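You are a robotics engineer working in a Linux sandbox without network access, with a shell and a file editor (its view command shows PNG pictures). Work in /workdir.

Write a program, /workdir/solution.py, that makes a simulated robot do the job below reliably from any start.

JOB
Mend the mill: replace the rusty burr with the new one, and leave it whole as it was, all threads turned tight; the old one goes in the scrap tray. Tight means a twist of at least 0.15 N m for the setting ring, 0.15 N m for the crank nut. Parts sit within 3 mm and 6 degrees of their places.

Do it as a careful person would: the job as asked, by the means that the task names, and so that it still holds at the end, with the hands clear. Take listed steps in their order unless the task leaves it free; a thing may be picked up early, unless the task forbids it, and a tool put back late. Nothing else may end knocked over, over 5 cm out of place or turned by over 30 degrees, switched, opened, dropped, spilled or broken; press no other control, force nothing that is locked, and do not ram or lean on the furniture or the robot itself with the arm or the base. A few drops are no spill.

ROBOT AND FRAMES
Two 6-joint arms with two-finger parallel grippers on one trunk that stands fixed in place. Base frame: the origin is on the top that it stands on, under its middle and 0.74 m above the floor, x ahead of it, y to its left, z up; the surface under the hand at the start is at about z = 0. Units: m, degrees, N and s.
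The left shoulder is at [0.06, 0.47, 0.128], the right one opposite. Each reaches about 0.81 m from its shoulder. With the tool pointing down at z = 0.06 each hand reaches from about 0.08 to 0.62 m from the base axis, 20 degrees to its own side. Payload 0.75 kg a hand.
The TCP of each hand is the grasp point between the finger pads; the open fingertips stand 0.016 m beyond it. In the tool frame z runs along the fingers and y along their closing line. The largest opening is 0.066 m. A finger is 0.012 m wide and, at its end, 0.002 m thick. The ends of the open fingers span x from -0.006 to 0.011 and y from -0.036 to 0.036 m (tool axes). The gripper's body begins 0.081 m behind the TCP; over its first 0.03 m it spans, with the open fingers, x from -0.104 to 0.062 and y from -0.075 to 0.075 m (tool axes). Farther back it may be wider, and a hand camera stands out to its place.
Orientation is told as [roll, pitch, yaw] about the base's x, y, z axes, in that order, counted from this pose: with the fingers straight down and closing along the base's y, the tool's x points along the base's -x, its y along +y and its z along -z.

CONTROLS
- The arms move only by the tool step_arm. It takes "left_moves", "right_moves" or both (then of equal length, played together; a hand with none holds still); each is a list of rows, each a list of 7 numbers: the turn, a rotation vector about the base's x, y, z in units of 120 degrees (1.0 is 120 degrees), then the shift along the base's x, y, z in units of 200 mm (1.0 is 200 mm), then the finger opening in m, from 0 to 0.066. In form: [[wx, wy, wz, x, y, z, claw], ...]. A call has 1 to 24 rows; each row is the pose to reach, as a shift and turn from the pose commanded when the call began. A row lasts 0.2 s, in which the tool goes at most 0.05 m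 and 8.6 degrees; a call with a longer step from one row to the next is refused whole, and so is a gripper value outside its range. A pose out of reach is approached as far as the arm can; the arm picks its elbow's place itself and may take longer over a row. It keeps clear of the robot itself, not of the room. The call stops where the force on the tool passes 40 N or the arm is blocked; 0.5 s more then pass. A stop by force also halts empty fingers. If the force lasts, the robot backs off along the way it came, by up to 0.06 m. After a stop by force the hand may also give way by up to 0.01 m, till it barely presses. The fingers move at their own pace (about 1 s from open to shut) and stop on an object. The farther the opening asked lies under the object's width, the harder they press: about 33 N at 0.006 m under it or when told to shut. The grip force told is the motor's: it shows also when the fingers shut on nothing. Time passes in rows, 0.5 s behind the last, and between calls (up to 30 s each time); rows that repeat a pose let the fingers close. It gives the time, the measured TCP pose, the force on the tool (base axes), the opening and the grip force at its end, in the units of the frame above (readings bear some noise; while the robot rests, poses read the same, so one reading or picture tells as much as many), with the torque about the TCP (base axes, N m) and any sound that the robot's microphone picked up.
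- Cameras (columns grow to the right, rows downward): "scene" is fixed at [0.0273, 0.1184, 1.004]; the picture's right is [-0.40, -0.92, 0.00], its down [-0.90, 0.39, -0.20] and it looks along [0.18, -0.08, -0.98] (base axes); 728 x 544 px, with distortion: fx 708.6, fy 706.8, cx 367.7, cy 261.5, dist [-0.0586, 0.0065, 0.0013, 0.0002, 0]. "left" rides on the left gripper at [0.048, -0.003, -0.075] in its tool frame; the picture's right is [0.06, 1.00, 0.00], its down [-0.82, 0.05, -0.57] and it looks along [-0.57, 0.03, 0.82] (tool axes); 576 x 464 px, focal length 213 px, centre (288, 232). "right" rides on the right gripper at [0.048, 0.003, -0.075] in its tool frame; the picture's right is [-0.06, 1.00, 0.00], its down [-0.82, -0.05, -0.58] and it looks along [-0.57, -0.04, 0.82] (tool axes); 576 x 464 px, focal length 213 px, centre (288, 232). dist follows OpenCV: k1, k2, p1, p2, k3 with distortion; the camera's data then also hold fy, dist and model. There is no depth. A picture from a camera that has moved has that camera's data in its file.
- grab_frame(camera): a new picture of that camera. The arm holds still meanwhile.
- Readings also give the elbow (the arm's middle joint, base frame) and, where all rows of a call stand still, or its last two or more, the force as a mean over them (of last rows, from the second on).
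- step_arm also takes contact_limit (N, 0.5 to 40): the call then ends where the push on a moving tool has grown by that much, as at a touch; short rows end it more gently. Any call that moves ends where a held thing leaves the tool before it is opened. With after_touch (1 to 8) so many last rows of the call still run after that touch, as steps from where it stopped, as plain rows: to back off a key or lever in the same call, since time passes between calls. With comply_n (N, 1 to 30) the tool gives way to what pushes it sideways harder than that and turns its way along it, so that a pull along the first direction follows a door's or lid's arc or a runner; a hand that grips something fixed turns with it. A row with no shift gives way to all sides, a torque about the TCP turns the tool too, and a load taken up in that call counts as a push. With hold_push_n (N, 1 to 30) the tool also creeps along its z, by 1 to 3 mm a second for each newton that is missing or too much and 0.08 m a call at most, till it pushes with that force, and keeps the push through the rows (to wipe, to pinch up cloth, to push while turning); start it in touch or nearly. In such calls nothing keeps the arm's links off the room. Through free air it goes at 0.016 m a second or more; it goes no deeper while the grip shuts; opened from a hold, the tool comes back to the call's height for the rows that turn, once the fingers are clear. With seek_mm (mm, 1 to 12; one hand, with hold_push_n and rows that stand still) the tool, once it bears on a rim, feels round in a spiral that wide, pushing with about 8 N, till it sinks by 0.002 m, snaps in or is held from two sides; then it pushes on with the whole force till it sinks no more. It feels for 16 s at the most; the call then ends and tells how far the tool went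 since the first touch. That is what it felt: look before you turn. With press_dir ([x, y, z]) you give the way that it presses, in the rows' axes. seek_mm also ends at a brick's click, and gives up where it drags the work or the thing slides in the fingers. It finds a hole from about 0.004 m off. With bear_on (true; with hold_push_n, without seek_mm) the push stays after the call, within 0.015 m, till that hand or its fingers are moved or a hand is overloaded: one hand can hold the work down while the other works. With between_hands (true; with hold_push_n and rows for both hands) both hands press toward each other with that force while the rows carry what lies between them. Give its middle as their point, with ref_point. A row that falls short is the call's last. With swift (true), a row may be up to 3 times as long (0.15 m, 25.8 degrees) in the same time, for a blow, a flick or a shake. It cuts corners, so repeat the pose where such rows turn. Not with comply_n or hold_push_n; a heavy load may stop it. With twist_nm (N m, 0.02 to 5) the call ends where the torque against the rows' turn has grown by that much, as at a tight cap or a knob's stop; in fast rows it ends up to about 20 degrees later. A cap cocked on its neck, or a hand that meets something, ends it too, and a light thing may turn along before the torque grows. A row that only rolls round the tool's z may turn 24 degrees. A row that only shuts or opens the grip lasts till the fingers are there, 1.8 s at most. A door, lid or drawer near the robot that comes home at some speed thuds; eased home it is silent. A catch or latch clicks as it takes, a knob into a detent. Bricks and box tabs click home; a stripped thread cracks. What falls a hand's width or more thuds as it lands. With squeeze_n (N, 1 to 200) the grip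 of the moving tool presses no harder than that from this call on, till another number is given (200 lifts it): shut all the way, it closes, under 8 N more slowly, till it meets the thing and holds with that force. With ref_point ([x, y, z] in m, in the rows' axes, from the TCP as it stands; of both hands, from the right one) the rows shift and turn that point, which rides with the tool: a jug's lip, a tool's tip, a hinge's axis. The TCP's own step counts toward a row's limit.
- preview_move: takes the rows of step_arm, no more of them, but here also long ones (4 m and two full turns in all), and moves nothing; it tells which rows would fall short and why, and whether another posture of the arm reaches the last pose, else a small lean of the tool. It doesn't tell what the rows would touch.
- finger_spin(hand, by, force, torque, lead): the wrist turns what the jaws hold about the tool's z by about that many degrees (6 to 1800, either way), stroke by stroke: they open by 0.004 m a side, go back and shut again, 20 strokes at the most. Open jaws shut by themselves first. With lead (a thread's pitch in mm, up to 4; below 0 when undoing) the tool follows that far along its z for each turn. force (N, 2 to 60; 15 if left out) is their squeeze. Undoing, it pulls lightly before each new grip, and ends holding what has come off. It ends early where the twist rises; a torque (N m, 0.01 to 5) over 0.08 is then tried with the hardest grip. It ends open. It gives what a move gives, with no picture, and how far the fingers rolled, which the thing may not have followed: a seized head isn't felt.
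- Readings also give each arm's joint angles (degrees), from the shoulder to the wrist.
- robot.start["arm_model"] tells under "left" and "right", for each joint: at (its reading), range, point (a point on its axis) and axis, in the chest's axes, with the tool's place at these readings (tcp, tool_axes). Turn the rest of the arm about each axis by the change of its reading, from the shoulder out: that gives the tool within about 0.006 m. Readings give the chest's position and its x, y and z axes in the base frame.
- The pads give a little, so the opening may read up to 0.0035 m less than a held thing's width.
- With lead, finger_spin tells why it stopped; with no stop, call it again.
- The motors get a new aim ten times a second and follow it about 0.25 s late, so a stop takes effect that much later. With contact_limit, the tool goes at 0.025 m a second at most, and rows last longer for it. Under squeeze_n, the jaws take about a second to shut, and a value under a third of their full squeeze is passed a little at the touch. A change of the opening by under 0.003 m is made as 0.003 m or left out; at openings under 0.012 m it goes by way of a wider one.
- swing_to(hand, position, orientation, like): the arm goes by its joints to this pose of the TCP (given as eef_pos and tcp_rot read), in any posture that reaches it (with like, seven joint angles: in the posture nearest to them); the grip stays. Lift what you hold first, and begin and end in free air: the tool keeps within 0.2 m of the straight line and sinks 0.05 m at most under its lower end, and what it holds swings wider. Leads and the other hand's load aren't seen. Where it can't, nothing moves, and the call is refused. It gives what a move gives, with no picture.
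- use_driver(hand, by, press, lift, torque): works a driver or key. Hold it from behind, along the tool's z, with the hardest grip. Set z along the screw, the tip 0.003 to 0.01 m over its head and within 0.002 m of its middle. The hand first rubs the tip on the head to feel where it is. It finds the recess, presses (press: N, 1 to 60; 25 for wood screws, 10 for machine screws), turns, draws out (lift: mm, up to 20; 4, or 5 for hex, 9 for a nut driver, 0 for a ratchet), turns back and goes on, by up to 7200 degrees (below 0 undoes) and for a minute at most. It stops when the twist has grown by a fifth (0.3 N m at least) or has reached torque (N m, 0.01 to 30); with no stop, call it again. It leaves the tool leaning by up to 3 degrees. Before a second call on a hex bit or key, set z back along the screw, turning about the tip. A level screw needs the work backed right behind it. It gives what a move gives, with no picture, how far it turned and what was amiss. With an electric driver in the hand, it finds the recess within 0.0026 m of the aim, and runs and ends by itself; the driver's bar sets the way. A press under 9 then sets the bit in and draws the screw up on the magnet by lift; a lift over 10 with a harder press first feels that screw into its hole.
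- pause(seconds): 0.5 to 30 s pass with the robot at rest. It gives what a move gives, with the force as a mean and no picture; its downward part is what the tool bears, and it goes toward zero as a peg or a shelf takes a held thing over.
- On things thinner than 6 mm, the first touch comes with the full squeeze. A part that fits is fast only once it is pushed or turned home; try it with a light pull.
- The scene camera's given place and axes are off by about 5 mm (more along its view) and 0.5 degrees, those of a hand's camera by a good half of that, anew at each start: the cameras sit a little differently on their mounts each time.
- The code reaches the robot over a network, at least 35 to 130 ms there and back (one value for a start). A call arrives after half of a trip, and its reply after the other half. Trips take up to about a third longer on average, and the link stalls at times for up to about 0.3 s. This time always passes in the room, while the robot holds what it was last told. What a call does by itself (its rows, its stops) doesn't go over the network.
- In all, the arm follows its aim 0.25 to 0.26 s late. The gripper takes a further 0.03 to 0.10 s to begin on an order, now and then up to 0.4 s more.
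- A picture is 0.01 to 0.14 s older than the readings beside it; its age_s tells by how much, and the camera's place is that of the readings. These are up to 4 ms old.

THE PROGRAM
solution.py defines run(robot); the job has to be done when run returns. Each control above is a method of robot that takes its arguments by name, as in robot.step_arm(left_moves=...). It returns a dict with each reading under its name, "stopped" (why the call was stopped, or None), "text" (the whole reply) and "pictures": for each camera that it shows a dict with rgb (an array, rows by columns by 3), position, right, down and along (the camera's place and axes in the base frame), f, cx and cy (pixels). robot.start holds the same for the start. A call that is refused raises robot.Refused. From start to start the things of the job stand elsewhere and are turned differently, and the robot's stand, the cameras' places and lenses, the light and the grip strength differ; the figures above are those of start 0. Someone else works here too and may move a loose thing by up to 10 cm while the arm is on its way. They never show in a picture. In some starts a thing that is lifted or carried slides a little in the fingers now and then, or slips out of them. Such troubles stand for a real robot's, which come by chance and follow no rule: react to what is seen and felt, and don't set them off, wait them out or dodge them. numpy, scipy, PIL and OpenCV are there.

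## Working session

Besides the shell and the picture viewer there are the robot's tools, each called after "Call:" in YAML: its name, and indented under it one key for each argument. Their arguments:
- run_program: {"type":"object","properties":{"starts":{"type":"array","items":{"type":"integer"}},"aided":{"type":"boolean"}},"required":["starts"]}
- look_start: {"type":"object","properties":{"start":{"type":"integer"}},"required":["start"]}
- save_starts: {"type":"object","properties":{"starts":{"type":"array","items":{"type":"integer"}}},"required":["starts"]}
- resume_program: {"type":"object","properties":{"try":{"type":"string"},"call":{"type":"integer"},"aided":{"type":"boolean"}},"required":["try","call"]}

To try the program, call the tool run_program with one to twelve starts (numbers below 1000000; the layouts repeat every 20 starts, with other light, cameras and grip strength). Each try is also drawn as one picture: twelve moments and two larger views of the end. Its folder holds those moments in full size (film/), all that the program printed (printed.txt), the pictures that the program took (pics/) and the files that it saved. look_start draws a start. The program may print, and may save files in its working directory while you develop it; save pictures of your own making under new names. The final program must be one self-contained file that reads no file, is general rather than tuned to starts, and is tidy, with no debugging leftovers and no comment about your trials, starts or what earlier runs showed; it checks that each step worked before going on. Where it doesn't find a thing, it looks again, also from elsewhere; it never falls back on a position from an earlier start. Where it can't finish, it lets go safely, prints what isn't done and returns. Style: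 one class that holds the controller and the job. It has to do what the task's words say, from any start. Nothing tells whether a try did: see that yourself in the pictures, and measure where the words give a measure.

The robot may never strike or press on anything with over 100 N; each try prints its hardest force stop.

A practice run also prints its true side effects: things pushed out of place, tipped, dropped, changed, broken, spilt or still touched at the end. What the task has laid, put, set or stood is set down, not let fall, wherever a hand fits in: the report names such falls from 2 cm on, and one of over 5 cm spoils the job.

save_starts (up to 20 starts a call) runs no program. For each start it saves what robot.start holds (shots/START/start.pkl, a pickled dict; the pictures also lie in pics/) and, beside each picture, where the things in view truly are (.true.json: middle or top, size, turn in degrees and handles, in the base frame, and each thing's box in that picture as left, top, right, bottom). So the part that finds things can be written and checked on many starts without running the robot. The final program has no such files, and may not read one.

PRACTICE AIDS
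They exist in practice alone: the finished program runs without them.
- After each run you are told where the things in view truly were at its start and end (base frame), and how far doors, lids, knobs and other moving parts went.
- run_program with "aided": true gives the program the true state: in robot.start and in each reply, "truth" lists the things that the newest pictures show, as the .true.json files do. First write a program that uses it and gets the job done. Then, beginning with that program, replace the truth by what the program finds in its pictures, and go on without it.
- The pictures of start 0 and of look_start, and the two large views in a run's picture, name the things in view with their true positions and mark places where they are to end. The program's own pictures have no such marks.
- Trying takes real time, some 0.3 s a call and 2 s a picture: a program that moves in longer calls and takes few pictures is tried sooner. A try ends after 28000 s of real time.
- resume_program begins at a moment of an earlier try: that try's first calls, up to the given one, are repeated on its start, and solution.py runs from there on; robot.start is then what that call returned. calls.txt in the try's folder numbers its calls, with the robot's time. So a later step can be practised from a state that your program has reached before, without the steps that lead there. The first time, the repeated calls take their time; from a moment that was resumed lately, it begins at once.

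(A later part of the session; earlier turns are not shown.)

```bash
cd /workdir; cat src/p3_vision.py src/p4_find.py
```

```text
    # ---- outlines and edges

    @staticmethod
    def project(view, points):
        """The pixels at which a view shows points of the base frame."""
        local = (points - view['pose'][:3, 3]) @ view['pose'][:3, :3]
        depth = np.maximum(local[..., 2], 2 * MM)
        x, y = local[..., 0] / depth, local[..., 1] / depth
        if view['dist'] is not None:
            k1, k2, p1, p2, k3 = view['dist']
            r2 = x * x + y * y
            gain = 1 + r2 * (k1 + r2 * (k2 + r2 * k3))
            x, y = (x * gain + 2 * p1 * x * y + p2 * (r2 + 2 * x * x),
                    y * gain + 2 * p2 * x * y + p1 * (r2 + 2 * y * y))
        return np.stack([x, y], -1) * view['focal'] + view['centre']

    @staticmethod
    def back_project(view, pixels, height):
        """The points at this height that a view shows at these pixels."""
        flat = (np.reshape(pixels, (-1, 1, 2)) - view['centre']) / view['focal']
        if view['dist'] is not None:
            flat = cv2.undistortPoints(flat, np.eye(3), np.array(view['dist']))
        rays = np.c_[flat[:, 0], np.ones(len(flat))] @ view['pose'][:3, :3].T
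        eye = view['pose'][:3, 3]
        return eye + rays * ((height - eye[2]) / np.minimum(rays[:, 2], -1e-3))[:, None]

    def hull(self, view, points):
        """A convex solid's outline in a view: its corners, their pixels and the sides' outward normals."""
        pixels = self.project(view, points)
        order = cv2.convexHull(pixels.astype(np.float32), returnPoints=False)[:, 0]
        sides = np.roll(pixels[order], -1, 0) - pixels[order]
        normals = sides[:, ::-1] * (1, -1) / (np.hypot(*sides.T)[:, None] + 1e-9)
        return order, pixels[order], normals

    @staticmethod
    def outside(hull, pixels):
        """How far pixels lie outside a hull; below zero they are in it."""
        _, corners, normals = hull
        return (pixels @ normals.T - (corners * normals).sum(1)).max(1)

    def outline(self, view, shape, pose):
        """Samples along the edges that a view should show: points of the shape, normals and contrasts."""
        hulls = [self.hull(view, apply(pose, corners)) for _, _, corners in shape]
        size = np.array(view['image'].shape[1::-1])
        samples = []
        for index, (colour, contrast, corners) in enumerate(shape):
            if contrast is HIDING:
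                continue
            order, pixels, normals = hulls[index]
            along = np.r_[0, np.cumsum(np.hypot(*(np.roll(pixels, -1, 0) - pixels).T))]
            marks = np.interp(np.arange(0.5, along[-1], np.clip(along[-1] / 250, 1.5, 5)), along, np.arange(len(along)))
            side, share = marks.astype(int), (marks % 1)[:, None]
            points = corners[order[side]] * (1 - share) + corners[np.roll(order, -1)[side]] * share
            pixels = self.project(view, apply(pose, points))
            shown = ((pixels > 4) & (pixels < size - 5)).all(1)
            for other, hull in enumerate(hulls):
                if other != index and shape[other][0] == colour:
                    shown &= self.outside(hull, pixels) > -0.3
                elif other > index:
                    shown &= self.outside(hull, pixels) > 1.2
            for hull in view['covered']:
                shown &= self.outside(hull, pixels) > 1.5
            samples.append(np.c_[points, normals[side], np.full(len(side), contrast)][shown])
        samples = np.concatenate(samples)
        return samples[:, :3], samples[:, 3:5], samples[:, 5]

    @staticmethod
    def edges(view, pixels, normals, contrasts, reach):
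        """The nearest clear edge along each normal: its pixel, and whether there is one."""
        steps = np.arange(-reach - 1.5, reach + 1.51, 0.25)
        lines = pixels[:, None] + steps[:, None] * normals[:, None]
        across = normals[:, None, ::-1] * (-1, 1)
        colours = sum(cv2.remap(view['image'], (lines + side * across).astype(np.float32), None, cv2.INTER_LINEAR,
                                borderMode=cv2.BORDER_REPLICATE) for side in (-1, 0, 1)) / 3
        change = colours[:, 6:] - colours[:, :-6]
        strength = np.where(contrasts[:, None] == ANY, np.sqrt((change ** 2).mean(2)),
                            contrasts[:, None] * change.mean(2))
        relative = strength / (colours[:, 3:-3].mean(2) + 25)
        steps, rows = steps[3:-3], np.arange(len(pixels))
        peaks = (strength[:, 2:-2] >= strength[:, :-4]) & (strength[:, 2:-2] >= strength[:, 4:])
        best = (relative[:, 2:-2] * peaks * np.exp(-0.4 * (steps[2:-2] / reach) ** 2)).argmax(1) + 2
        before, top, after = (strength[rows, best + shift] for shift in (-2, 0, 2))
        offset = steps[best] + np.clip(0.25 * (before - after) / np.minimum(before - 2 * top + after, -1e-6), -0.5, 0.5)
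        return pixels + offset[:, None] * normals, peaks[rows, best - 2] & (relative[rows, best] > 0.06)

    def fit(self, views, shape, guess, spread, reaches=(4, 3, 2, 1.5), start=None):
        """Fit a shape to the edges in some views, given the guess's covariance in the shape's axes.

        Returns the pose, the share of the outline that lies on edges, and the pose's covariance.
        """
        prior = np.linalg.inv(spread)
        six = np.zeros(6) if start is None else gap(guess, start)
        for reach in reaches:
            found, total = [], 0
            for view in views:
                pose = guess @ twist(six)
                points, normals, contrasts = self.outline(view, shape, pose)
                if len(points):
                    pixels, clear = self.edges(view, self.project(view, apply(pose, points)), normals, contrasts, reach)
                    found.append((view, points[clear], normals[clear], pixels[clear]))
                    total += len(points)
            if total < 15:
                return guess, 0.0, spread

            def misses(change):
                moved = guess @ twist(change)
                return np.concatenate([((self.project(view, apply(moved, points)) - pixels) * normals).sum(1)
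                                       for view, points, normals, pixels in found])

            miss = misses(six)
            slope = np.stack([(misses(six + step) - miss) / 1e-5 for step in np.eye(6) * 1e-5], 1)
            for scale in (reach, reach / 2, reach / 3, reach / 4, reach / 4):
                weighted = slope.T / (1 + (miss / scale) ** 2) / (0.3 * reach ** 2) ** 2
                information = prior + weighted @ slope
                change = -np.linalg.solve(information, weighted @ miss + prior @ six)
                six, miss = six + change, miss + slope @ change
            matched = (np.abs(miss) < 0.7).sum()
        return guess @ twist(six), matched / total, np.linalg.inv(information)

    @staticmethod
    def edge_fields(view, blur):
        """A view's edge directions as complex numbers: signed by brightness, and unsigned at twice the angle."""
        if blur not in view['fields']:
            image = cv2.GaussianBlur(np.log(view['image'] + 25), (0, 0), blur)
            slope = (cv2.Sobel(image, -1, 1, 0) + 1j * cv2.Sobel(image, -1, 0, 1)) / 8 * blur
            signed = slope.mean(2)
            view['fields'][blur] = np.stack([signed / (np.abs(signed) + 0.04),
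                                             (slope ** 2).mean(2) / ((np.abs(slope) ** 2).mean(2) + 0.03 ** 2)])
        return view['fields'][blur]

    def scan(self, view, shape, guess, span, turns=(0.0,), blur=1.0):
        """Slide and turn a shape over the level round a guess; returns (score, pose) of each tile, the best first."""
        fields = self.edge_fields(view, blur)
        step = blur * np.linalg.norm(guess[:3, 3] - view['pose'][:3, 3]) / view['focal'][0]
        tiles = int(np.ceil(span / (10 * step)))
        middles = (np.arange(tiles) * 2 + 1 - tiles) * span / tiles
        ticks = np.arange(-(span / tiles // step), span / tiles // step + 1) * step
        shifts = np.stack(np.meshgrid(ticks, ticks, 0.0), -1).reshape(-1, 3)
        results = [(0.0, guess)]
        for start in (frame(x, y) @ guess @ frame(yaw=turn) for x in middles for y in middles for turn in turns):
            points, normals, contrasts = self.outline(view, shape, start)
            if len(points) < 15:
                continue
            points, normals, contrasts = (item[::1 + len(item) // 150] for item in (points, normals, contrasts))
            pixels = self.project(view, apply(start, points) + shifts[:, None]).round().astype(int)
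            ways = normals[:, 0] - 1j * normals[:, 1]
            seen = fields[(contrasts == ANY).astype(int), pixels[..., 1].clip(0, fields.shape[1] - 1),
                          pixels[..., 0].clip(0, fields.shape[2] - 1)]
            scores = (seen * np.where(contrasts == ANY, ways ** 2, ways * contrasts)).real.sum(1) / (len(ways) + 8)
            results.append((scores.max(), frame(*shifts[scores.argmax()]) @ start))
        return sorted(results, key=lambda result: -result[0])

    # ---- looking

    @staticmethod
    def camera_pose(picture):
        """A camera's pose as its picture tells it."""
        pose = frame(*picture['position'])
        axes = np.array([picture['right'], picture['down'], picture['along']])
        pose[:3, :3] = Rotation.from_matrix(axes.T).as_matrix()
        return pose

    def look(self, camera):
        """Take a picture; returns a view."""
        picture = self.robot.grab_frame(camera=camera)['pictures'][camera]
        view = {'camera': camera, 'image': picture['rgb'].astype(np.float32), 'dist': picture.get('dist'),
                'focal': np.array([picture['f'], picture.get('fy', picture['f'])]),
                'centre': np.array([picture['cx'], picture['cy']]) - 0.5,
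                'pose': frame(*self.scene_shift) @ self.camera_pose(picture), 'covered': [], 'fields': {}}
        if camera in SIDE:
            told = self.camera_pose(picture) @ np.linalg.inv(self.mount[camera])
            view['motors'] = self.solve(camera, told, self.motors(camera))
            view['width'] = self.reading[camera + '_width']
            self.place_camera(view)
        return view

    def true_camera(self, view, calibration):
        """Where the hand's camera truly was for a view."""
        hand = view['camera']
        return (self.true_pose(hand, view['motors'], calibration) @ self.mount[hand]
                @ twist(calibration[ARM_VALUES[hand]][9:]))

    def place_camera(self, view):
        """Give a hand's view its calibrated pose, and the outlines of the fingers that cover it."""
        view['tool'] = self.true_pose(view['camera'], view['motors'], self.calibration)
        view['pose'] = self.true_camera(view, self.calibration)
        view['covered'] = [self.hull(view, apply(view['tool'], (FINGER + (0, view['width'] / 2, 0)) * (1, side, 1)))
                           for side in (-1, 1)]

    def behind(self, view, things):
        """A view in which these things, given as (name, pose), cover what lies behind them."""
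        hulls = [self.hull(view, apply(pose, corners)) for name, pose in things for _, _, corners in SHAPES[name]]
        return {**view, 'covered': view['covered'] + hulls}

    def place(self, name, calibration=None):
        """The pose of the mill or the board."""
        x, y, yaw = (self.calibration if calibration is None else calibration)[PLACE_VALUES[name]]
        return frame(x, y, 0.0, yaw)

    def mill(self):
        """The mill's pose."""
        return self.place('mill')

    def set_place(self, name, pose):
        """Note that the mill or the board stands about at a new pose."""
        values = PLACE_VALUES[name]
        self.calibration[values] = *pose[:2, 3], heading(pose)
        self.spread[values] = self.spread[:, values] = 0.0
        self.spread[values, values] = np.diag([4 * MM, 4 * MM, 1.5 * DEG]) ** 2

    def seat(self, name):
        """A part's pose in the mill."""
        risen = LEAD[name] * np.clip(self.unscrewed[name], 0.0, THREAD[name]) if name in THREAD else 0.0
        return self.mill() @ frame(z=SEAT[name] + risen, yaw=self.crank_turn if name == 'crank' else 0.0)

    def mill_shape(self):
        """The mill with its parts; of these, only the threaded ones sit truly enough to be fitted."""
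        shape = list(SHAPES['mill'])
        for name in self.mounted:
            place = np.linalg.solve(self.mill(), self.seat(name))
            shape += [(name + colour, contrast if name in THREAD and colour != 'bore' else HIDING, apply(place, corners))
                      for colour, contrast, corners in SHAPES[name]]
        return shape if 'nut' in self.mounted else shape + SHAPES['tip']

    def past_load(self, view):
        """A hand's view in which the held part covers what lies behind it."""
        held = self.held[view['camera']]
        return self.behind(view, [(held[0], view['tool'] @ held[1])] if held else [])

    def track(self, view, name, shift=0.0, turn=0.0):
        """Refine the arm's calibration and the pose of the mill or the board from a hand's view.

        The shift and turn say how far the thing may have gone since it was last seen. Returns the share of
        its outline that showed, or zero if the view was of no use.
        """
        self.place_camera(view)
        hand, guess = view['camera'], self.place(name)
        drift = np.zeros(36)
        drift[ARM_VALUES[hand]], drift[PLACE_VALUES[name]] = 0.01 * ARM_SPREAD, (shift, shift, turn)
        spread = self.spread + np.diag(drift ** 2)
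        slope = np.zeros((6, 36))
        for index in np.r_[ARM_VALUES[hand], PLACE_VALUES[name]]:
            other = self.calibration + 1e-5 * np.eye(36)[index]
            slope[:, index] = gap(guess, view['pose'] @ np.linalg.solve(self.true_camera(view, other),
                                                                        self.place(name, other))) / 1e-5
        joints = slope[:, ARM_VALUES[hand]][:, :6]
        expected = (slope @ spread @ slope.T + joints @ joints.T * (0.03 * DEG) ** 2
                    + np.diag(np.repeat([0.15 * MM, 0.05 * DEG], 3) ** 2))
        shape = self.mill_shape() if name == 'mill' else SHAPES[name]
        pose, quality, after = self.match(self.past_load(view), shape, guess, expected)
        surprise = gap(guess, pose) @ np.linalg.solve(expected, gap(guess, pose))
        self.note(name, view, pose, quality, surprise=surprise)
        if quality < 0.45 or surprise > 80:
            return 0.0
        gain = spread @ slope.T @ np.linalg.inv(expected)
        self.calibration = self.calibration + gain @ gap(guess, pose)
        self.spread = spread - gain @ (expected - after) @ gain.T
        self.place_camera(view)
        return quality

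    def match(self, view, shape, guess, spread):
        """Fit a big shape from several starts, as many as the guess's covariance calls for; returns the best fit."""
        sigma = np.sqrt(np.diag(spread))
        span = 3 * np.hypot(*sigma[:2]) + 3 * MM
        turns = np.arange(-(sigma[5] // DEG), sigma[5] // DEG + 1) * 3 * DEG
        loose = spread + np.diag(np.repeat([1 * MM, 0.3 * DEG], 3) ** 2)
        starts = [self.fit([view], shape, guess, loose, (6, 4, 2))[0]]
        tilts = [(0, 0)] + [(-1, -1), (-1, 1), (1, -1), (1, 1)] * int(sigma[3:5].max() > DEG)
        for tilt in tilts:
            scanned = self.scan(view, shape, guess @ twist([0, 0, 0, *(sigma[3:5] * tilt), 0]), span, turns,
                                blur=2.0 if span > 0.015 else 1.0)[0][1]
            starts.append(self.fit([view], shape, scanned, loose, (8, 6, 4, 3) if span > 0.015 else (3, 2))[0])
        return max((self.fit([view], shape, guess, spread, (2, 1.5), start) for start in starts),
                   key=lambda result: result[1])

    def watch(self, hand, name='mill'):
        """Look at the mill or the board from where the hand is and follow it if it has moved; returns the view."""
        view = self.look(hand)
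        if not (self.track(view, name, 2 * MM, 2.5 * DEG) or self.track(view, name, 0.02, 6 * DEG)):
            raise RuntimeError(f'the {name} is not where it was')
        return view

    def calibrate(self, hand):
        """Look at the mill and the board from several sides, till the arm knows where its tool truly is.

        One view that is read wrongly can spoil the rest, so poor results are worked out again in other orders.
        """
        before, looks, qualities = (self.calibration, self.spread), [], []
        for name, height, back, roll, lean, sway in LOOKOUTS:
            if name == 'mill' or hand == 'right':
                above = frame(*self.place(name)[:2, 3], height, self.bearing(hand, self.place(name)))
                self.move(hand, self.reachable(hand, above @ twist([-back, 0, 0, sway * DEG, -lean * DEG, 0])
                                               @ frame(yaw=roll * DEG) @ FINGERS_DOWN), rest=1)
                looks.append((self.look(hand), name))
                qualities.append(self.track(*looks[-1]))
        results = [(np.mean(qualities), self.calibration, self.spread)]
        while len(results) < 5 and max(result[0] for result in results) < 0.75:
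            self.calibration, self.spread = before
            looks = looks[2:] + looks[:2]
            results.append((np.mean([self.track(*look) for look in looks]), self.calibration, self.spread))
        quality, self.calibration, self.spread = max(results, key=lambda result: result[0])
        if quality < 0.5:
            self.calibration, self.spread = before
            raise RuntimeError(f'the {hand} hand does not see the mill well')

    def blobs(self, view, mask, height, least):
        """The places at this height of a mask's patches that cover at least some area, the largest first."""
        _, _, stats, middles = cv2.connectedComponentsWithStats(
            cv2.morphologyEx(mask.astype(np.uint8), cv2.MORPH_OPEN, np.ones((3, 3), np.uint8)))
        places = self.back_project(view, middles, height)
        areas = stats[:, cv2.CC_STAT_AREA] * (np.linalg.norm(places - view['pose'][:3, 3], axis=1) / view['focal'][0]) ** 2
        return [places[index] for index in np.argsort(-areas)
                if index and areas[index] > least and np.abs(places[index, :2] - (0.25, 0)).max() < 0.55][:3]

    def spot(self, view, name):
        """Search a view for the mill, the board or the tray by colour and outline; returns its pose or None."""
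        red, green, blue = np.log(cv2.blur(view['image'], (3, 3)) + 10).transpose(2, 0, 1)
        lit = green > np.percentile(green, 40)
        if name != 'mill':
            tint = blue - red if name == 'board' else green - red
            mask = (tint - np.median(tint[lit]) > 0.15) & lit if name == 'board' else tint - np.median(tint[lit]) > 0.2
            places = self.blobs(view, mask, 0.01, 0.012 if name == 'board' else 0.003)
            span, guesses = 0.025, [frame(*place[:2], 0.0, yaw) for place in places for yaw in np.arange(45) * 4 * DEG]
        elif self.home is None:
            knobs = self.blobs(view, red - green > 0.75, SEAT['crank'] + KNOB[2], 1e-4)
            span, guesses = 0.008, [frame(*knob[:2], 0.0, yaw) @ frame(-KNOB[0])
                                    for knob in knobs for yaw in np.arange(90) * 4 * DEG]
        else:
            span, guesses = 0.12, [self.mill() @ frame(yaw=turn) for turn in np.arange(-11, 12) * 4 * DEG]
        scores = [self.scan(view, SHAPES[name], guess, span, blur=2.0)[0] for guess in guesses]
        if not scores:
            return None
        guess = max(scores, key=lambda result: result[0])[1]
        spread = np.diag([0.01, 0.01, 0.005, 0.5 * DEG, 0.5 * DEG, 4 * DEG]) ** 2
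        pose, quality, _ = self.fit([view], SHAPES[name], guess, spread, (5, 3, 2))
        self.note(name, view, pose, quality)
        return frame(*pose[:2, 3], 0.0, heading(pose)) if quality > 0.45 else None

    def search(self, view, name, guess, span):
        """The likeliest places of a standing part round a guess, as (score, pose), the best first."""
        turns = [0.0] if name != 'crank' else np.arange(72) * 5 * DEG if span > 0.05 else np.arange(-4, 5) * 3 * DEG
        spread = np.diag([2 * MM, 2 * MM, 3 * MM, 3 * DEG, 3 * DEG, 5 * DEG]) ** 2
        found = []
        for score, pose in self.scan(view, SHAPES[name], guess, span, turns)[:10]:
            pose, quality, _ = self.fit([view], SHAPES[name], pose, spread, (2, 1.5))
            found.append((score * quality, pose))
        return sorted(found, key=lambda result: -result[0])

    def sits(self, view, name):
        """Whether a hand's view shows the topmost part at its seat in the mill."""
        spread = np.diag([1 * MM, 1 * MM, 2 * MM, 1 * DEG, 3 * DEG, 3 * DEG]) ** 2
        pose, quality, _ = self.fit([view], SHAPES[name], self.seat(name), spread)
        self.note('sits ' + name, view, pose, quality, change=gap(self.seat(name), pose))
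        return quality > 0.35 and np.linalg.norm(gap(self.seat(name), pose)[:3]) < 3 * MM

    def pixels_of(self, view, points):
        """The rows and columns of those points that a view shows clear of what covers it."""
        pixels = self.project(view, points)
        shown = ((pixels > 0) & (pixels < np.array(view['image'].shape[1::-1]) - 1)).all(1)
        for hull in view['covered']:
            shown &= self.outside(hull, pixels) > 5
        return tuple(pixels[shown].round().astype(int).T[::-1])

    def is_bare(self, view, posts):
        """Whether a hand's view shows the board bare round these posts, apart from what is known to stand there."""
        grid = apply(self.place('board'), level_grid(104, 84, 8))
        grid = grid[(np.linalg.norm(grid[:, None, :2] - posts[:, :2], axis=2) < posts[:, 2] + 0.014).any(1)]
        view = self.behind(self.past_load(view), [('pegs', self.place('board')), *self.standing.items()])
        sharp = np.abs(self.edge_fields(view, 1.0)[1][self.pixels_of(view, grid)]) > 0.85
        self.note('bare', None, None, 0, odd=sharp.sum(), of=len(sharp))
        return sharp.sum() < 8

    def is_scrapped(self):
        """Whether the scene camera shows something rusty in the teal tray."""
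        view = self.look('scene')
        red, green, _ = np.log(view['image'][self.pixels_of(view, apply(self.tray, level_grid(48, 38, 14)))] + 10).T
        rusty = red - green - np.median(red - green) > 0.4
        self.note('scrapped', None, None, 0, odd=rusty.sum(), of=len(rusty))
        return rusty.sum() > 60
```

```bash
cd /workdir; sed -n 1,360p src/p5_job.py
```

```text
    # ---- room for the hand

    def is_over(self, name, point, margin=0.0):
        """Whether a point lies over the board or the tray, or within a margin of it."""
        pose = self.tray if name == 'tray' else self.place(name)
        return (np.abs(np.linalg.solve(pose, np.r_[point[:2], 0, 1])[:2]) < HALF_SIZE[name] + margin).all()

    def grounded(self, pose):
        """An upright pose on whatever lies under a pose: the board, the tray's floor or the table."""
        point = pose[:2, 3]
        height = BOARD_TOP if self.is_over('board', point) else TRAY_FLOOR if self.is_over('tray', point) else 0.0
        return frame(*point, height, heading(pose))

    @staticmethod
    def posts_of(name, pose):
        """The upright posts (x, y, radius, top) that stand for a thing."""
        posts = np.reshape(POSTS[name], (-1, 4)) * MM
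        return np.insert(apply(pose, posts[:, [0, 1, 3]]), 2, posts[:, 2], axis=1)

    def obstacles(self, without=None):
        """The posts of the robot's trunk and of everything that stands around."""
        things = {**self.standing, **{name: self.place(name) for name in PLACE_VALUES},
                  **{name: self.seat(name) for name in self.mounted}}
        return np.vstack([(0, 0, 0.03, 1.0)] + [self.posts_of(*thing) for thing in things.items() if thing[0] != without])

    @staticmethod
    def apart(posts, others):
        """The least gap between two sets of posts."""
        return (np.linalg.norm(posts[:, None, :2] - others[:, :2], axis=2) - posts[:, 2:3] - others[:, 2]).min()

    @staticmethod
    def room(pose, opening, posts):
        """The least sideways gap between the hand at a pose and the posts."""
        x, y, z = apply(np.linalg.inv(pose), np.c_[posts[:, :2], np.minimum(posts[:, 3], pose[2, 3] + 0.12)]).T
        up = FINGERTIP - z
        body = up > 0.085
        beyond = np.maximum(np.where(body, -0.104, -0.006 - 0.2 * up) - x, x - np.where(body, 0.062, 0.011 + 0.2 * up))
        beside = np.abs(y) - np.where(body, 0.075, opening / 2 + 0.003 + 0.5 * up)
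        return (np.hypot(beyond.clip(0), beside.clip(0)) - posts[:, 2])[up > -0.005].min()

    def free_spot(self, hand, name, posts):
        """The pose on the board that leaves the held part and the hand the most room among the posts."""
        best = -1.0, None
        for x in np.arange(-0.08, 0.081, 0.01):
            for y in np.arange(-0.06, 0.061, 0.01):
                place = self.place('board') @ frame(x, y, BOARD_TOP)
                if not 0.2 < self.distance(hand, place) < 0.5 or np.linalg.norm((place - self.mill())[:2, 3]) < 0.18:
                    continue
                for roll in np.arange(-120, 121, 30) * DEG:
                    pose = frame(*place[:3, 3], self.bearing(hand, place) + roll)
                    own = self.posts_of(name, pose)
                    if all(self.is_over('board', post, -0.025) for post in own):
                        space = min(self.apart(own, posts), 0.03,
                                    self.room(self.tool_for(hand, pose), WIDTH[name] + 0.016, posts))
                        best = max(best, (space + 0.04 * np.hypot(x, y) - 0.002 * abs(roll), pose),
                                   key=lambda result: result[0])
        if best[0] < 0.004:
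            raise RuntimeError(f'the board has no room for the {name}')
        return best[1]

    # ---- finding things

    def views_around(self):
        """Views of the table, first by the scene camera and then by the hands from more and more places."""
        for hand in SIDE:
            self.park(hand)
        yield self.look('scene')
        for hand in ('right', 'left'):
            for x, y in ((0.28, 0.26), (0.28, 0.08), (0.16, 0.2)):
                self.travel(hand, self.pointing_down((x, -SIDE[hand] * y, 0.26), 0.0))
                yield self.look(hand)
            self.park(hand)

    def spot_all(self):
        """The poses of the mill, the board and the tray."""
        found = {}
        for view in self.views_around():
            for name in sorted({'mill', 'board', 'tray'} - set(found)):
                pose = self.spot(view, name)
                if pose is not None:
                    found[name] = pose
            if len(found) == 3:
                return found
        raise RuntimeError('the mill, the board or the tray is not to be seen')

    def survey(self):
        """Find the mill, the board and the tray, calibrate the right arm, and find the new burr."""
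        self.home = None
        found = self.spot_all()
        self.park('left')
        for name in PLACE_VALUES:
            self.set_place(name, found[name])
        self.spread[30:, 30:] += np.tile(np.diag([0.01, 0.01, 0.0]) ** 2, (2, 2))
        self.calibrate('right')
        shift = np.mean([self.place(name)[:3, 3] - found[name][:3, 3] for name in PLACE_VALUES], axis=0)
        self.scene_shift = self.scene_shift + shift
        self.home, self.tray = self.mill(), frame(*shift) @ found['tray']
        self.standing['new burr'] = next(self.candidates('new burr', self.place('board'), 0.24))

    def survey_again(self):
        """Note where the mill, the board and the tray stand now, in case they have been moved."""
        found = self.spot_all()
        self.park('left')
        self.tray = found['tray']
        for name in PLACE_VALUES:
            change = gap(self.place(name), found[name])
            if np.hypot(*change[:2]) > 0.008 or abs(np.sin(change[5])) > 3 * DEG:
                self.set_place(name, found[name])

    def candidates(self, name, around, span):
        """Yield the places round a pose where a part seems to stand, from one view after another."""
        taken = self.obstacles(name)
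        for view in self.views_around():
            for score, pose in self.search(view, name, frame(*around[:2, 3], BOARD_TOP), span):
                if score > 0.2 and self.apart(np.array([[*pose[:2, 3], 0.0]]), taken) > 0.004:
                    self.note(name, view, pose, score)
                    self.park('left' if name != 'rusty burr' else 'right')
                    yield self.grounded(pose)
                    taken = np.vstack([taken, (*pose[:2, 3], 0.01, 0.0)])
        raise RuntimeError(f'the {name} is not to be seen')

    def locate(self, hand, name):
        """Measure a standing part's pose; if it has gone from its place, search for it."""
        if not self.inspect(hand, name, self.standing[name]):
            self.survey_again()
            for guess in self.candidates(name, self.standing[name], 0.15):
                if self.inspect(hand, name, guess):
                    break

    def inspect(self, hand, name, guess):
        """Look at a standing part from two sides and note its pose; tells whether it was there."""
        self.fingers(hand, OPEN)
        yaw, _ = self.approach(hand, name, guess)
        aside = yaw - np.copysign(150 * DEG, wrap(yaw - self.bearing(hand, guess)))
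        height = 0.11 if np.linalg.norm((guess - self.mill())[:2, 3]) > 0.17 else 0.21
        self.travel(hand, self.reachable(hand, self.pointing_down((*guess[:2, 3], height), aside)))
        views = [self.look(hand)]
        self.track(views[0], 'board', 2 * MM, DEG)
        score, guess = self.search(views[0], name, self.grounded(guess), 0.025)[0]
        self.note('inspect ' + name, views[0], guess, score)
        if score < 0.12:
            return False
        yaw, _ = self.approach(hand, name, self.grounded(guess))
        self.move(hand, *(self.reachable(hand, self.pointing_down((*guess[:2, 3], z), yaw)) for z in (height, 0.08)), rest=1)
        views.append(self.look(hand))
        self.track(views[1], 'board')
        self.place_camera(views[0])
        pose, quality = self.measure(views, name, self.grounded(guess))
        self.note('inspected ' + name, views[1], pose, quality, views=views)
        if quality > 0.35:
            self.standing[name] = pose
        return quality > 0.35

    def measure(self, views, name, guess):
        """A standing part's pose from close views, and how well it fits. It may lean on an edge or a peg."""
        results = []
        for tilt in [0] + list(16 * DEG * np.exp(2j * np.pi * np.arange(8) / 8)):
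            start = self.scan(views[-1], SHAPES[name], guess @ twist([0, 0, 0, tilt.real, tilt.imag, 0]), 0.012)[0][1]
            spread = self.about(GRASP[name] / 2, [2 * MM, 2 * MM, (4 if tilt else 1.5) * MM,
                                                  *[(5 if tilt else 1) * DEG] * 2, 3 * DEG])
            pose, quality, _ = self.fit(views, SHAPES[name], start, spread, (6, 4, 3, 2, 1.5))
            results.append((pose, quality - 0.1) if tilt else (frame(*pose[:3, 3], heading(pose)), quality))
            if results[0][1] > 0.6:
                break
        return max(results, key=lambda result: result[1])

    @staticmethod
    def about(height, spreads):
        """The covariance of a part's pose, from the spreads of its shift and its turn about a point of its axis."""
        lever = np.eye(6)
        lever[0, 4], lever[1, 3] = -height, height
        return lever @ np.diag(spreads) ** 2 @ lever.T

    # ---- holding things

    def tool_for(self, hand, pose):
        """The tool pose that puts the held part at a pose."""
        return self.reachable(hand, pose @ np.linalg.inv(self.held[hand][1]), pose[:3, 3])

    def held_pose(self, hand):
        """Where the held part is now."""
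        return self.tool(hand) @ self.held[hand][1]

    def yaw_at(self, hand, name, mill):
        """The way that the hand faces when it handles a part at the mill."""
        return heading(mill) if name == 'crank' else self.bearing(hand, mill)

    def lean_for(self, hand, name, mill):
        """The lean with which a part has to be held, so that the arm can lift it over the shaft's tip."""
        point, yaw = (*mill[:2, 3], SHAFT_TOP + 0.010 + GRASP[name]), self.yaw_at(hand, name, mill)
        leans = np.arange(0, 25) * DEG * np.sign(np.cos(yaw - self.bearing(hand, mill)))
        return next((lean for lean in leans if self.stretch(hand, self.pointing_down(point, yaw, lean)) <= REACH), leans[-1])

    def grasp(self, name, pose, yaw, lean):
        """The tool pose that grips a part with the hand turned to a yaw; the fingertips stay clear of the ground."""
        height = max(GRASP[name], FINGERTIP + (0.0025 if pose[2, 3] < 0.03 else 0.0))
        return pose @ self.pointing_down((0, 0, height), yaw - heading(pose), lean)

    def approach(self, hand, name, pose):
        """The yaw and lean with which the hand best takes a standing part."""
        lean = 0.0 if name == 'rusty burr' else self.lean_for(hand, name, self.mill())
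        if name == 'crank':
            return heading(pose), lean
        bearing, posts = self.bearing(hand, pose), self.obstacles(name)
        return bearing + max(np.arange(-135, 136, 15) * DEG, key=lambda roll: min(
            self.room(self.grasp(name, pose, bearing + roll, lean), WIDTH[name] + 0.018, posts), 0.02) - 0.001 * abs(roll)), lean

    def grips(self, hand, name):
        """Whether the fingers stand as far apart as a part is wide."""
        return abs(self.reading[hand + '_width'] - WIDTH[name]) < 0.0035

    def shut_on(self, hand, name, squeeze):
        """Shut the fingers and check that the part is between them."""
        self.fingers(hand, 0.0, squeeze_n=squeeze)
        if not self.grips(hand, name):
            raise RuntimeError(f'the {name} is not between the fingers')

    def take_hold(self, hand, name, pose):
        """Note that the fingers have a part that was at a pose; the pads have centred it."""
        upright = self.tool(hand) @ FINGERS_DOWN
        if name != 'crank':
            pose = pose @ frame(yaw=heading(upright) - heading(pose))
        self.held[hand] = name, FINGERS_DOWN @ twist(gap(upright, pose) * (1, 0, 1, 0, 1, 1))
        self.standing.pop(name, None)
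        if name in self.mounted:
            self.mounted.remove(name)

    def check_hold(self, hand, view):
        """Measure how the held part sits in the fingers, where it may have slid or tilted."""
        name, in_hand = self.held[hand]
        if not self.grips(hand, name):
            raise RuntimeError(f'the {name} has slipped out of the fingers')
        guess, pivot = view['tool'] @ in_hand, frame(z=GRASP[name] - 0.008)
        spread = self.about(pivot[2, 3], [1.0 * MM, 0.2 * MM, 0.7 * MM, 0.3 * DEG, 0.7 * DEG, 2 * DEG])
        pose, quality, _ = self.fit([view], SHAPES[name], guess, spread)
        for x, z, tilt in SLIDES:
            slid = guess @ pivot @ twist([x * MM, 0, z * MM, 0, tilt * DEG, 0]) @ np.linalg.inv(pivot)
            other, other_quality, _ = self.fit([view], SHAPES[name], slid, 4 * spread)
            if other_quality - 0.1 > quality:
                pose, quality = other, other_quality - 0.1
        self.note('held ' + name, view, pose, quality, change=gap(guess, pose))
        if quality > 0.35:
            self.held[hand] = name, np.linalg.solve(view['tool'], pose)

    def release(self, hand, name):
        """Ease the arm where it is and open the fingers a little round a part."""
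        self.aim[hand] = self.motors(hand)
        self.ease(hand)
        self.fingers(hand, WIDTH[name] + 0.016)

    def let_go(self, hand):
        """Leave the held part where it is and draw the fingers up."""
        name, _ = self.held[hand]
        self.held[hand] = None
        self.release(hand, name)
        self.rise(hand, self.tool(hand)[2, 3] + 0.04)

    def slide(self, hand, place, end, pace=0.006, lag=0.006):
        """Move the held part up or down over a place till its foot is at a height or bears on something.

        Returns the foot's height.
        """
        foot = self.held_pose(hand)[2, 3]
        heights = np.linspace(foot, end, 2 + int(abs(end - foot) / pace))[1:]
        forces = []
        for height in heights:
            self.move(hand, self.tool_for(hand, frame(z=height - place[2, 3]) @ place), pace=pace * 1.5)
            foot = self.held_pose(hand)[2, 3]
            forces.append(self.reading[hand + '_contact_force'][2])
            self.note('slide', None, self.held_pose(hand), 0, goal=height, hand=hand)
            if foot - height > lag and end < heights[0] or forces[-1] - max(forces[0], 0.0) > 10:
                break
        return foot

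    def pick_up(self, hand, name):
        """Take a standing part, held so that it can go onto the shaft."""
        self.locate(hand, name)
        pose = self.standing[name]
        grasp = self.grasp(name, pose, *self.approach(hand, name, pose))
        above = grasp @ frame(z=-0.02)
        self.fingers(hand, WIDTH[name] + 0.018)
        self.move(hand, above)
        self.settle(hand, above, 1 * MM)
        self.move(hand, *self.line(above, grasp), pace=0.005)
        self.settle(hand, grasp)
        self.shut_on(hand, name, SQUEEZE[name])
        self.take_hold(hand, name, pose)
        self.rise(hand, 0.115)
        self.check_hold(hand, self.look(hand))

    def over_free_spot(self, hand, name):
        """Bring the held part over a bare spot of the board; returns its pose there."""
        posts = self.obstacles()
        for _ in range(5):
            pose = self.free_spot(hand, name, posts)
            self.travel(hand, self.tool_for(hand, frame(z=0.065) @ pose))
            on_board = np.linalg.solve(self.place('board'), pose)
            view = self.watch(hand, 'board')
            self.check_hold(hand, view)
            pose = self.place('board') @ on_board
            if self.is_bare(view, self.posts_of(name, pose)):
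                return pose
            posts = np.vstack([posts, self.posts_of(name, pose)])
        raise RuntimeError(f'the board has no bare spot for the {name}')

    def over_tray(self, hand):
        """Bring the held part over the middle of the tray; returns its pose there."""
        self.travel(hand, self.tool_for(hand, frame(*self.tray[:2, 3], 0.07, self.bearing(hand, self.tray))))
        view = self.look(hand)
        self.check_hold(hand, view)
        spread = np.diag([0.008, 0.008, 0.003, DEG, DEG, 2 * DEG]) ** 2
        tray, quality, _ = self.match(self.past_load(view), SHAPES['tray'], self.tray, spread)
        self.note('tray', view, tray, quality)
        if quality < 0.35:
            raise RuntimeError('the tray is not where it was')
        return frame(*tray[:2, 3], TRAY_FLOOR, self.bearing(hand, tray))

    def put_down(self, hand, name):
        """Stand the held part on the board, or the rusty burr in the tray."""
        pose = self.over_tray(hand) if name == 'rusty burr' else self.over_free_spot(hand, name)
        self.move(hand, *self.line(self.tool(hand), self.tool_for(hand, frame(z=0.011) @ pose)), pace=0.012)
        foot = self.slide(hand, pose, pose[2, 3] - 0.008, pace=0.002, lag=0.003)
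        self.note('down ' + name, None, self.held_pose(hand), 0)
        if foot > pose[2, 3] + 0.007:
            raise RuntimeError(f'something lies under the {name}')
        self.standing[name] = self.grounded(self.held_pose(hand))
        self.let_go(hand)

    # ---- the shaft

    def on_shaft(self, hand, height):
        """The held part's pose with its foot on the shaft's axis at a height."""
        name, _ = self.held[hand]
        return frame(*self.mill()[:2, 3], height, heading(self.seat(name) if name == 'crank' else self.held_pose(hand)))

    def hover(self, hand, name):
        """Go over the mill with the fingers open, ready for a part, and look at it; returns the view."""
        self.fingers(hand, OPEN)
        pose = self.pointing_down((*self.mill()[:2, 3], 0.205), self.yaw_at(hand, name, self.mill()))
        self.travel(hand, self.reachable(hand, pose))
        return self.watch(hand)

    def look_at_crank(self, hand):
        """Measure how far the crank on the mill is turned from its place; returns its pose."""
        view = self.behind(self.hover(hand, 'crank'), [('nut', self.seat('nut'))] if 'nut' in self.mounted else [])
        place = self.mill() @ frame(z=SEAT['crank'])
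        guess = self.scan(view, SHAPES['crank'], place, 1 * MM, np.arange(-35, 36) * DEG)[0][1]
        spread = np.diag([0.5 * MM, 0.5 * MM, 1 * MM, 1 * DEG, 4 * DEG, 2 * DEG]) ** 2
        pose, quality, _ = self.fit([view], SHAPES['crank'], frame(*place[:3, 3], heading(guess)), spread)
        self.note('crank', view, pose, quality)
        if quality < 0.3:
            raise RuntimeError('the crank does not show on the mill')
        self.crank_turn = wrap(heading(pose) - heading(self.mill()))
        return pose

    def set_crank(self, hand):
        """Bring the loose crank to its lead by closing the fingers on its knob, till they all but touch it."""
        self.look_at_crank(hand)
        for _ in range(4):
```

```bash
cd /workdir; sed -n 361,699p src/p5_job.py
```

```text
            if abs(CRANK_LEAD - self.crank_turn) < 1.5 * DEG:
                return
            self.crank_turn += np.clip(CRANK_LEAD - self.crank_turn, -10 * DEG, 10 * DEG)
            above, pose = (self.reachable(hand, self.seat('crank') @ self.pointing_down(KNOB + (0, 0, z), 0.0))
                           for z in (0.035, 0.008))
            self.move(hand, above, pose, pace=0.02)
            self.settle(hand, pose, 0.7 * MM)
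            self.fingers(hand, 0.025)
            self.fingers(hand, OPEN)
            self.move(hand, above)
            self.look_at_crank(hand)

    def grip_in_mill(self, hand, name, lean):
        """Grip a part where it sits in the mill, leaning by so much; returns the part's pose."""
        if name == 'crank':
            on_mill = np.linalg.solve(self.look_at_crank(hand), self.mill())
        else:
            self.hover(hand, name)
            on_mill = np.linalg.solve(self.seat(name), self.mill())
        yaw = self.yaw_at(hand, name, self.seat(name))
        self.fingers(hand, WIDTH[name] + 0.016)
        grasp = self.grasp(name, self.seat(name), yaw, lean)
        above = self.reachable(hand, frame(z=0.192 - grasp[2, 3]) @ grasp)
        self.move(hand, above)
        self.settle(hand, above, 1 * MM)
        self.move(hand, *self.line(above, grasp), pace=0.012)
        self.watch(hand)
        self.settle(hand, self.grasp(name, self.seat(name), yaw, lean))
        self.shut_on(hand, name, SQUEEZE[name])
        return self.mill() @ np.linalg.inv(on_mill)

    def lift_off(self, hand):
        """Draw the held part up off the shaft."""
        name, _ = self.held[hand]
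        place = self.on_shaft(hand, SHAFT_TOP + (0.016 if name == 'crank' else 0.010))
        self.slide(hand, place, place[2, 3], pace=0.008)
        self.settle(hand, self.tool_for(hand, place), 1.5 * MM)
        self.check_hold(hand, self.watch(hand))

    def slip_on(self, hand, name):
        """Put the held part over the shaft's tip and down to its seat, or to the start of its thread."""
        if name in THREAD:
            self.unscrewed[name] = THREAD[name]
        if name == 'crank':
            self.crank_turn = 0.0
        rest = self.seat(name)[2, 3]
        place = frame(*self.mill()[:2, 3], SHAFT_TOP + 0.018, self.yaw_at(hand, name, self.mill()))
        self.travel(hand, self.tool_for(hand, place))
        for offset in np.array([(0, 0), (1.5, 0), (-1.5, 0), (0, 1.5), (0, -1.5), (3, 0), (-3, 0)]) * MM:
            self.check_hold(hand, self.watch(hand))
            place = self.on_shaft(hand, SHAFT_TOP + 0.005) @ frame(*offset)
            self.move(hand, self.tool_for(hand, place))
            self.settle(hand, self.tool_for(hand, place))
            if self.slide(hand, place, rest - 0.004) < min(rest + 0.004, SHAFT_TOP - 0.0035):
                self.mounted.append(name)
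                self.let_go(hand)
                return
            self.slide(hand, place, SHAFT_TOP + 0.010)
        raise RuntimeError(f'the {name} does not go onto the shaft')

    def carry_mill(self, hand, goal):
        """Lift the mill a little by its tight nut and stand it at a goal, unless it stands there."""
        for _ in range(3):
            if np.linalg.norm((goal - self.mill())[:2, 3]) < 0.01:
                return
            self.grip_in_mill(hand, 'nut', max(self.lean_for(hand, 'nut', place) for place in (self.mill(), goal)))
            start, up = self.tool(hand), frame(z=0.016)
            handle = np.linalg.solve(self.mill(), start)
            end = frame(*goal[:2, 3], 0.0, heading(self.mill())) @ handle
            try:
                self.move(hand, *self.line(start, up @ start), *self.line(up @ start, up @ end), pace=0.004, rest=2)
                self.move(hand, *self.line(up @ end, end), pace=0.002, rest=1)
            finally:
                self.set_place('mill', self.tool(hand) @ np.linalg.inv(handle))
            self.draw_back(hand, 'nut')
            self.watch(hand)
        raise RuntimeError('the mill does not stay where it is put')

    # ---- threads

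    def wrist_roll(self, hand):
        """How far the hand is turned anticlockwise from the middle of its range."""
        return -SIDE[hand] * self.aim[hand][5]

    def torque(self, hand):
        """The twist that the tool feels, anticlockwise seen from above."""
        return self.reading[hand + '_torque'][2]

    def grip_thread(self, hand, name, roll, squeeze):
        """Take a new grip on the nut or the ring with the wrist at a roll; returns the grip's height on the part."""
        foot = self.seat(name)[2, 3]

        def grasp(higher):
            yaw = self.bearing(hand, self.mill()) + self.wrist_roll(hand)
            return self.reachable(hand, self.pointing_down((*self.mill()[:2, 3], foot + GRASP[name] + higher), yaw))

        for _ in range(3):
            self.release(hand, name)
            self.move(hand, *self.line(self.tool(hand), grasp(0.004)), pace=0.012)
            self.roll(hand, roll - self.wrist_roll(hand))
            self.watch(hand)
            self.settle(hand, grasp(0.0))
            self.shut_on(hand, name, squeeze)
            self.note('grip', None, None, 0, hand=hand, goal=foot + GRASP[name])
            if abs(self.tool(hand)[2, 3] - foot - GRASP[name]) < 0.0035:
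                break
        self.aim[hand] = self.motors(hand)
        return self.tool(hand)[2, 3] - foot

    def turn_thread(self, hand, name, angle):
        """Turn the gripped nut or ring, anticlockwise seen from above, and keep count."""
        self.roll(hand, angle)
        self.unscrewed[name] += angle
        self.note('turn', None, None, 0, hand=hand, turned=self.unscrewed[name])

    def shift_aim(self, hand, height):
        """Let the arm aim a little higher or lower; against something firm, it pushes about 1 N a millimetre."""
        self.aim[hand] = self.solve(hand, frame(z=height) @ self.chain(hand, self.aim[hand])[0], self.aim[hand])

    def draw_back(self, hand, name):
        """Open the fingers round the nut or the ring and draw them up."""
        self.release(hand, name)
        self.rise(hand, 0.205)

    def comes_free(self, hand, name, grip_height):
        """Try whether the unscrewed part lifts off; if the mill comes along, set it back."""
        level = self.tool(hand)[2, 3]
        for _ in range(5):
            self.shift_aim(hand, 0.003)
            self.ease(hand)
            if self.tool(hand)[2, 3] - level > 0.003:
                break
        view = self.behind(self.look(hand), [(name, self.seat(name))])
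        spread = np.diag([1 * MM, 1 * MM, 3 * MM, 2 * DEG, 2 * DEG, 2 * DEG]) ** 2
        mill, quality, _ = self.fit([view], SHAPES['mill'], self.mill(), spread, (6, 4, 3, 2, 1.5))
        self.note('lifted mill', view, mill, quality, hand=hand, goal=level)
        if self.tool(hand)[2, 3] - level > 0.003 and mill[2, 3] < 0.002:
            self.take_hold(hand, name, frame(*self.mill()[:2, 3], self.tool(hand)[2, 3] - grip_height))
            return True
        self.move(hand, frame(z=level - self.tool(hand)[2, 3] - 0.002) @ self.tool(hand), rest=1)
        return False

    def unscrew(self, hand, name):
        """Undo the nut or the ring stroke by stroke, till it comes off its thread."""
        self.hover(hand, name)
        total = THREAD[name] + 100 * DEG
        stroke = total / np.ceil(total / (2 * ROLL_LIMIT))
        for _ in range(14):
            tight = self.unscrewed[name] < 60 * DEG
            grip_height = self.grip_thread(hand, name, ROLL_LIMIT - stroke, 200 if tight else SQUEEZE[name])
            if tight:
                self.shift_aim(hand, -0.008)
                for _ in range(4):
                    self.turn_thread(hand, name, 15 * DEG)
                self.aim[hand] = self.motors(hand)
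            while self.wrist_roll(hand) < ROLL_LIMIT - 5 * DEG:
                step = min((110 if self.unscrewed[name] < THREAD[name] - np.pi else 45) * DEG,
                           ROLL_LIMIT - self.wrist_roll(hand))
                self.shift_aim(hand, LEAD[name] * step)
                self.turn_thread(hand, name, step)
                if self.unscrewed[name] > THREAD[name] and self.torque(hand) < -0.14:
                    break
            if self.unscrewed[name] > THREAD[name] and self.comes_free(hand, name, grip_height):
                return
        raise RuntimeError(f'the {name} does not come off its thread')

    def screw_down(self, hand, name, short=-np.inf):
        """Run the nut or the ring down its thread till it seats, or till it is so far short of its seat."""
        self.hover(hand, name)
        for _ in range(14):
            if self.unscrewed[name] < short + DEG:
                return
            self.grip_thread(hand, name, ROLL_LIMIT, SQUEEZE[name])
            self.shift_aim(hand, -0.006)
            while self.wrist_roll(hand) > 5 * DEG - ROLL_LIMIT and self.unscrewed[name] > short + DEG:
                step = np.clip(self.unscrewed[name] - 100 * DEG, 10 * DEG, 110 * DEG)
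                self.turn_thread(hand, name, -min(step, self.wrist_roll(hand) + ROLL_LIMIT))
                if self.torque(hand) > 0.14 and self.unscrewed[name] < np.pi:
                    self.unscrewed[name] = 0.0
                    return
        raise RuntimeError(f'the {name} does not seat')

    def tighten(self, hand, name):
        """Turn the seated nut or ring tight, bearing down so that the mill stays put.

        The twist that is read holds up to 0.06 N m of the arm's friction. A weak grip slips at a lower twist.
        """
        self.grip_thread(hand, name, 60 * DEG, 200)
        self.shift_aim(hand, -0.012)
        felt = []
        for _ in range(20):
            self.turn_thread(hand, name, -6 * DEG)
            felt.append(self.torque(hand))
            if len(felt) > 1 and np.mean(felt[-2:]) > 0.29 or len(felt) > 9 and np.mean(felt[-5:]) > 0.22:
                self.unscrewed[name] = 0.0
                return
        raise RuntimeError(f'the {name} does not get tight')

    # ---- the job

    def bring_near(self):
        """If the mill stands too far off for work on its threads, carry it to the nearest free place in reach."""
        if self.distance('right', self.mill()) > THREAD_REACH:
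            others = self.posts_of('new burr', self.standing['new burr'])
            places = [frame(x, y) @ self.mill() for x in np.arange(-30, 1) * 0.005 for y in np.arange(-20, 11) * 0.005]
            places = [place for place in places
                      if self.distance('right', place) < THREAD_REACH - 0.015 and self.distance('left', place) < 0.56
                      and not any(self.is_over(name, place[:2, 3], 0.09) for name in HALF_SIZE)
                      and self.apart(self.posts_of('mill', place), others) > 0.04]
            if places:
                self.carry_mill('right', min(places, key=lambda place: np.linalg.norm(place - self.mill())))

    def take_off(self, name):
        """Take a part off the mill and stand it on the board."""
        hand = 'right'
        if name in THREAD and name in self.mounted:
            self.unscrew(hand, name)
        elif name in self.mounted:
            self.take_hold(hand, name, self.grip_in_mill(hand, name, self.lean_for(hand, name, self.mill())))
        elif not self.held[hand]:
            self.locate(hand, name)
            return
        if self.is_on_shaft(hand):
            self.lift_off(hand)
        self.put_down(hand, name)
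        score, _ = self.search(self.look(hand), name, self.standing[name], 0.012)[0]
        self.note('there ' + name, None, None, 0, score=score)
        if score < 0.12:
            self.locate(hand, name)

    def is_on_shaft(self, hand):
        """Whether the held part is round the shaft."""
        offset = (self.held_pose(hand) - self.mill())[:3, 3]
        return np.hypot(*offset[:2]) < 0.008 and offset[2] < SHAFT_TOP + 0.005

    def scrap(self):
        """Lift the rusty burr out of the mill with the left hand and stand it in the tray."""
        hand, name = 'left', 'rusty burr'
        self.park('right')
        if name in self.mounted:
            self.calibrate(hand)
            self.take_hold(hand, name, self.grip_in_mill(hand, name, self.lean_for(hand, name, self.mill())))
            self.lift_off(hand)
        elif not self.held[hand] and not self.is_scrapped():
            self.pick_up(hand, name)
        if self.held[hand]:
            self.put_down(hand, name)
        self.park(hand)
        if not self.is_scrapped():
            raise RuntimeError('the rusty burr does not show in the tray')

    def put_on(self, name):
        """Fetch a part and put it on the shaft; one that is still held from a failed try is gripped anew."""
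        hand = 'right'
        if self.held[hand]:
            self.put_down(hand, name)
        if name not in self.mounted:
            self.pick_up(hand, name)
            self.slip_on(hand, name)
        self.sits(self.hover(hand, name), name)

    def screw_tight(self, name):
        """Screw the ring or the nut down and tight. The crank is set straight just before the nut clamps it."""
        hand = 'right'
        if name == 'nut' and self.unscrewed[name] > 0:
            self.screw_down(hand, name, 40 * DEG)
            self.draw_back(hand, name)
            self.set_crank(hand)
        self.screw_down(hand, name)
        self.tighten(hand, name)
        self.draw_back(hand, name)
        self.sits(self.watch(hand), name)

    def finish(self):
        """Stand the mill where it stood, look it over and take the hands away."""
        self.carry_mill('right', self.home)
        self.look_at_crank('right')
        self.park('right')

    def steps(self):
        """The job, step by step: what is to be done, and the call that does it."""
        steps = [('find the things', self.survey), ('bring the mill into reach', self.bring_near)]
        steps += [(f'take off the {name}', self.take_off, name) for name in ('nut', 'crank', 'ring', 'spring')]
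        steps.append(('scrap the rusty burr', self.scrap))
        for name in ('new burr', 'spring', 'ring', 'crank', 'nut'):
            steps.append((f'put on the {name}', self.put_on, name))
            if name in THREAD:
                steps.append((f'screw the {name} tight', self.screw_tight, name))
        return steps + [('leave the mill in its place', self.finish)]

    def recover(self):
        """After a mishap: note what has slipped from the fingers, draw the hands up and look round again."""
        for hand in SIDE:
            if self.held[hand] and not self.grips(hand, self.held[hand][0]):
                name = self.held[hand][0]
                if self.is_on_shaft(hand):
                    self.mounted.append(name)
                else:
                    self.standing[name] = self.grounded(self.held_pose(hand))
                self.held[hand] = None
            self.aim[hand] = self.motors(hand)
            if not self.held[hand] and self.opening[hand] == 0:
                self.fingers(hand, self.reading[hand + '_width'] + 0.016)
            self.rise(hand, TRAVEL)
        if self.home is not None:
            self.survey_again()

    def attempt(self, action, *arguments):
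        """Do a step, with more tries after a mishap; tells whether it got done."""
        for tries in range(5):
            try:
                if tries:
                    self.recover()
                action(*arguments)
                return True
            except (RuntimeError, np.linalg.LinAlgError, self.robot.Refused) as trouble:
                print(f'Trouble: {trouble}')
        return False

    def give_up(self):
        """Set down what is held and take the hands away."""
        self.recover()
        for hand in SIDE:
            if self.held[hand]:
                self.put_down(hand, self.held[hand][0])
            self.park(hand)

    def mend(self):
        """Do the job, or say what is left of it."""
        steps = self.steps()
        while steps and self.attempt(*steps[0][1:]):
            steps.pop(0)
        if steps:
            self.attempt(self.give_up)
            print('Not done:', ', '.join(step[0] for step in steps))


def run(robot):
    MillMender(robot).mend()
```

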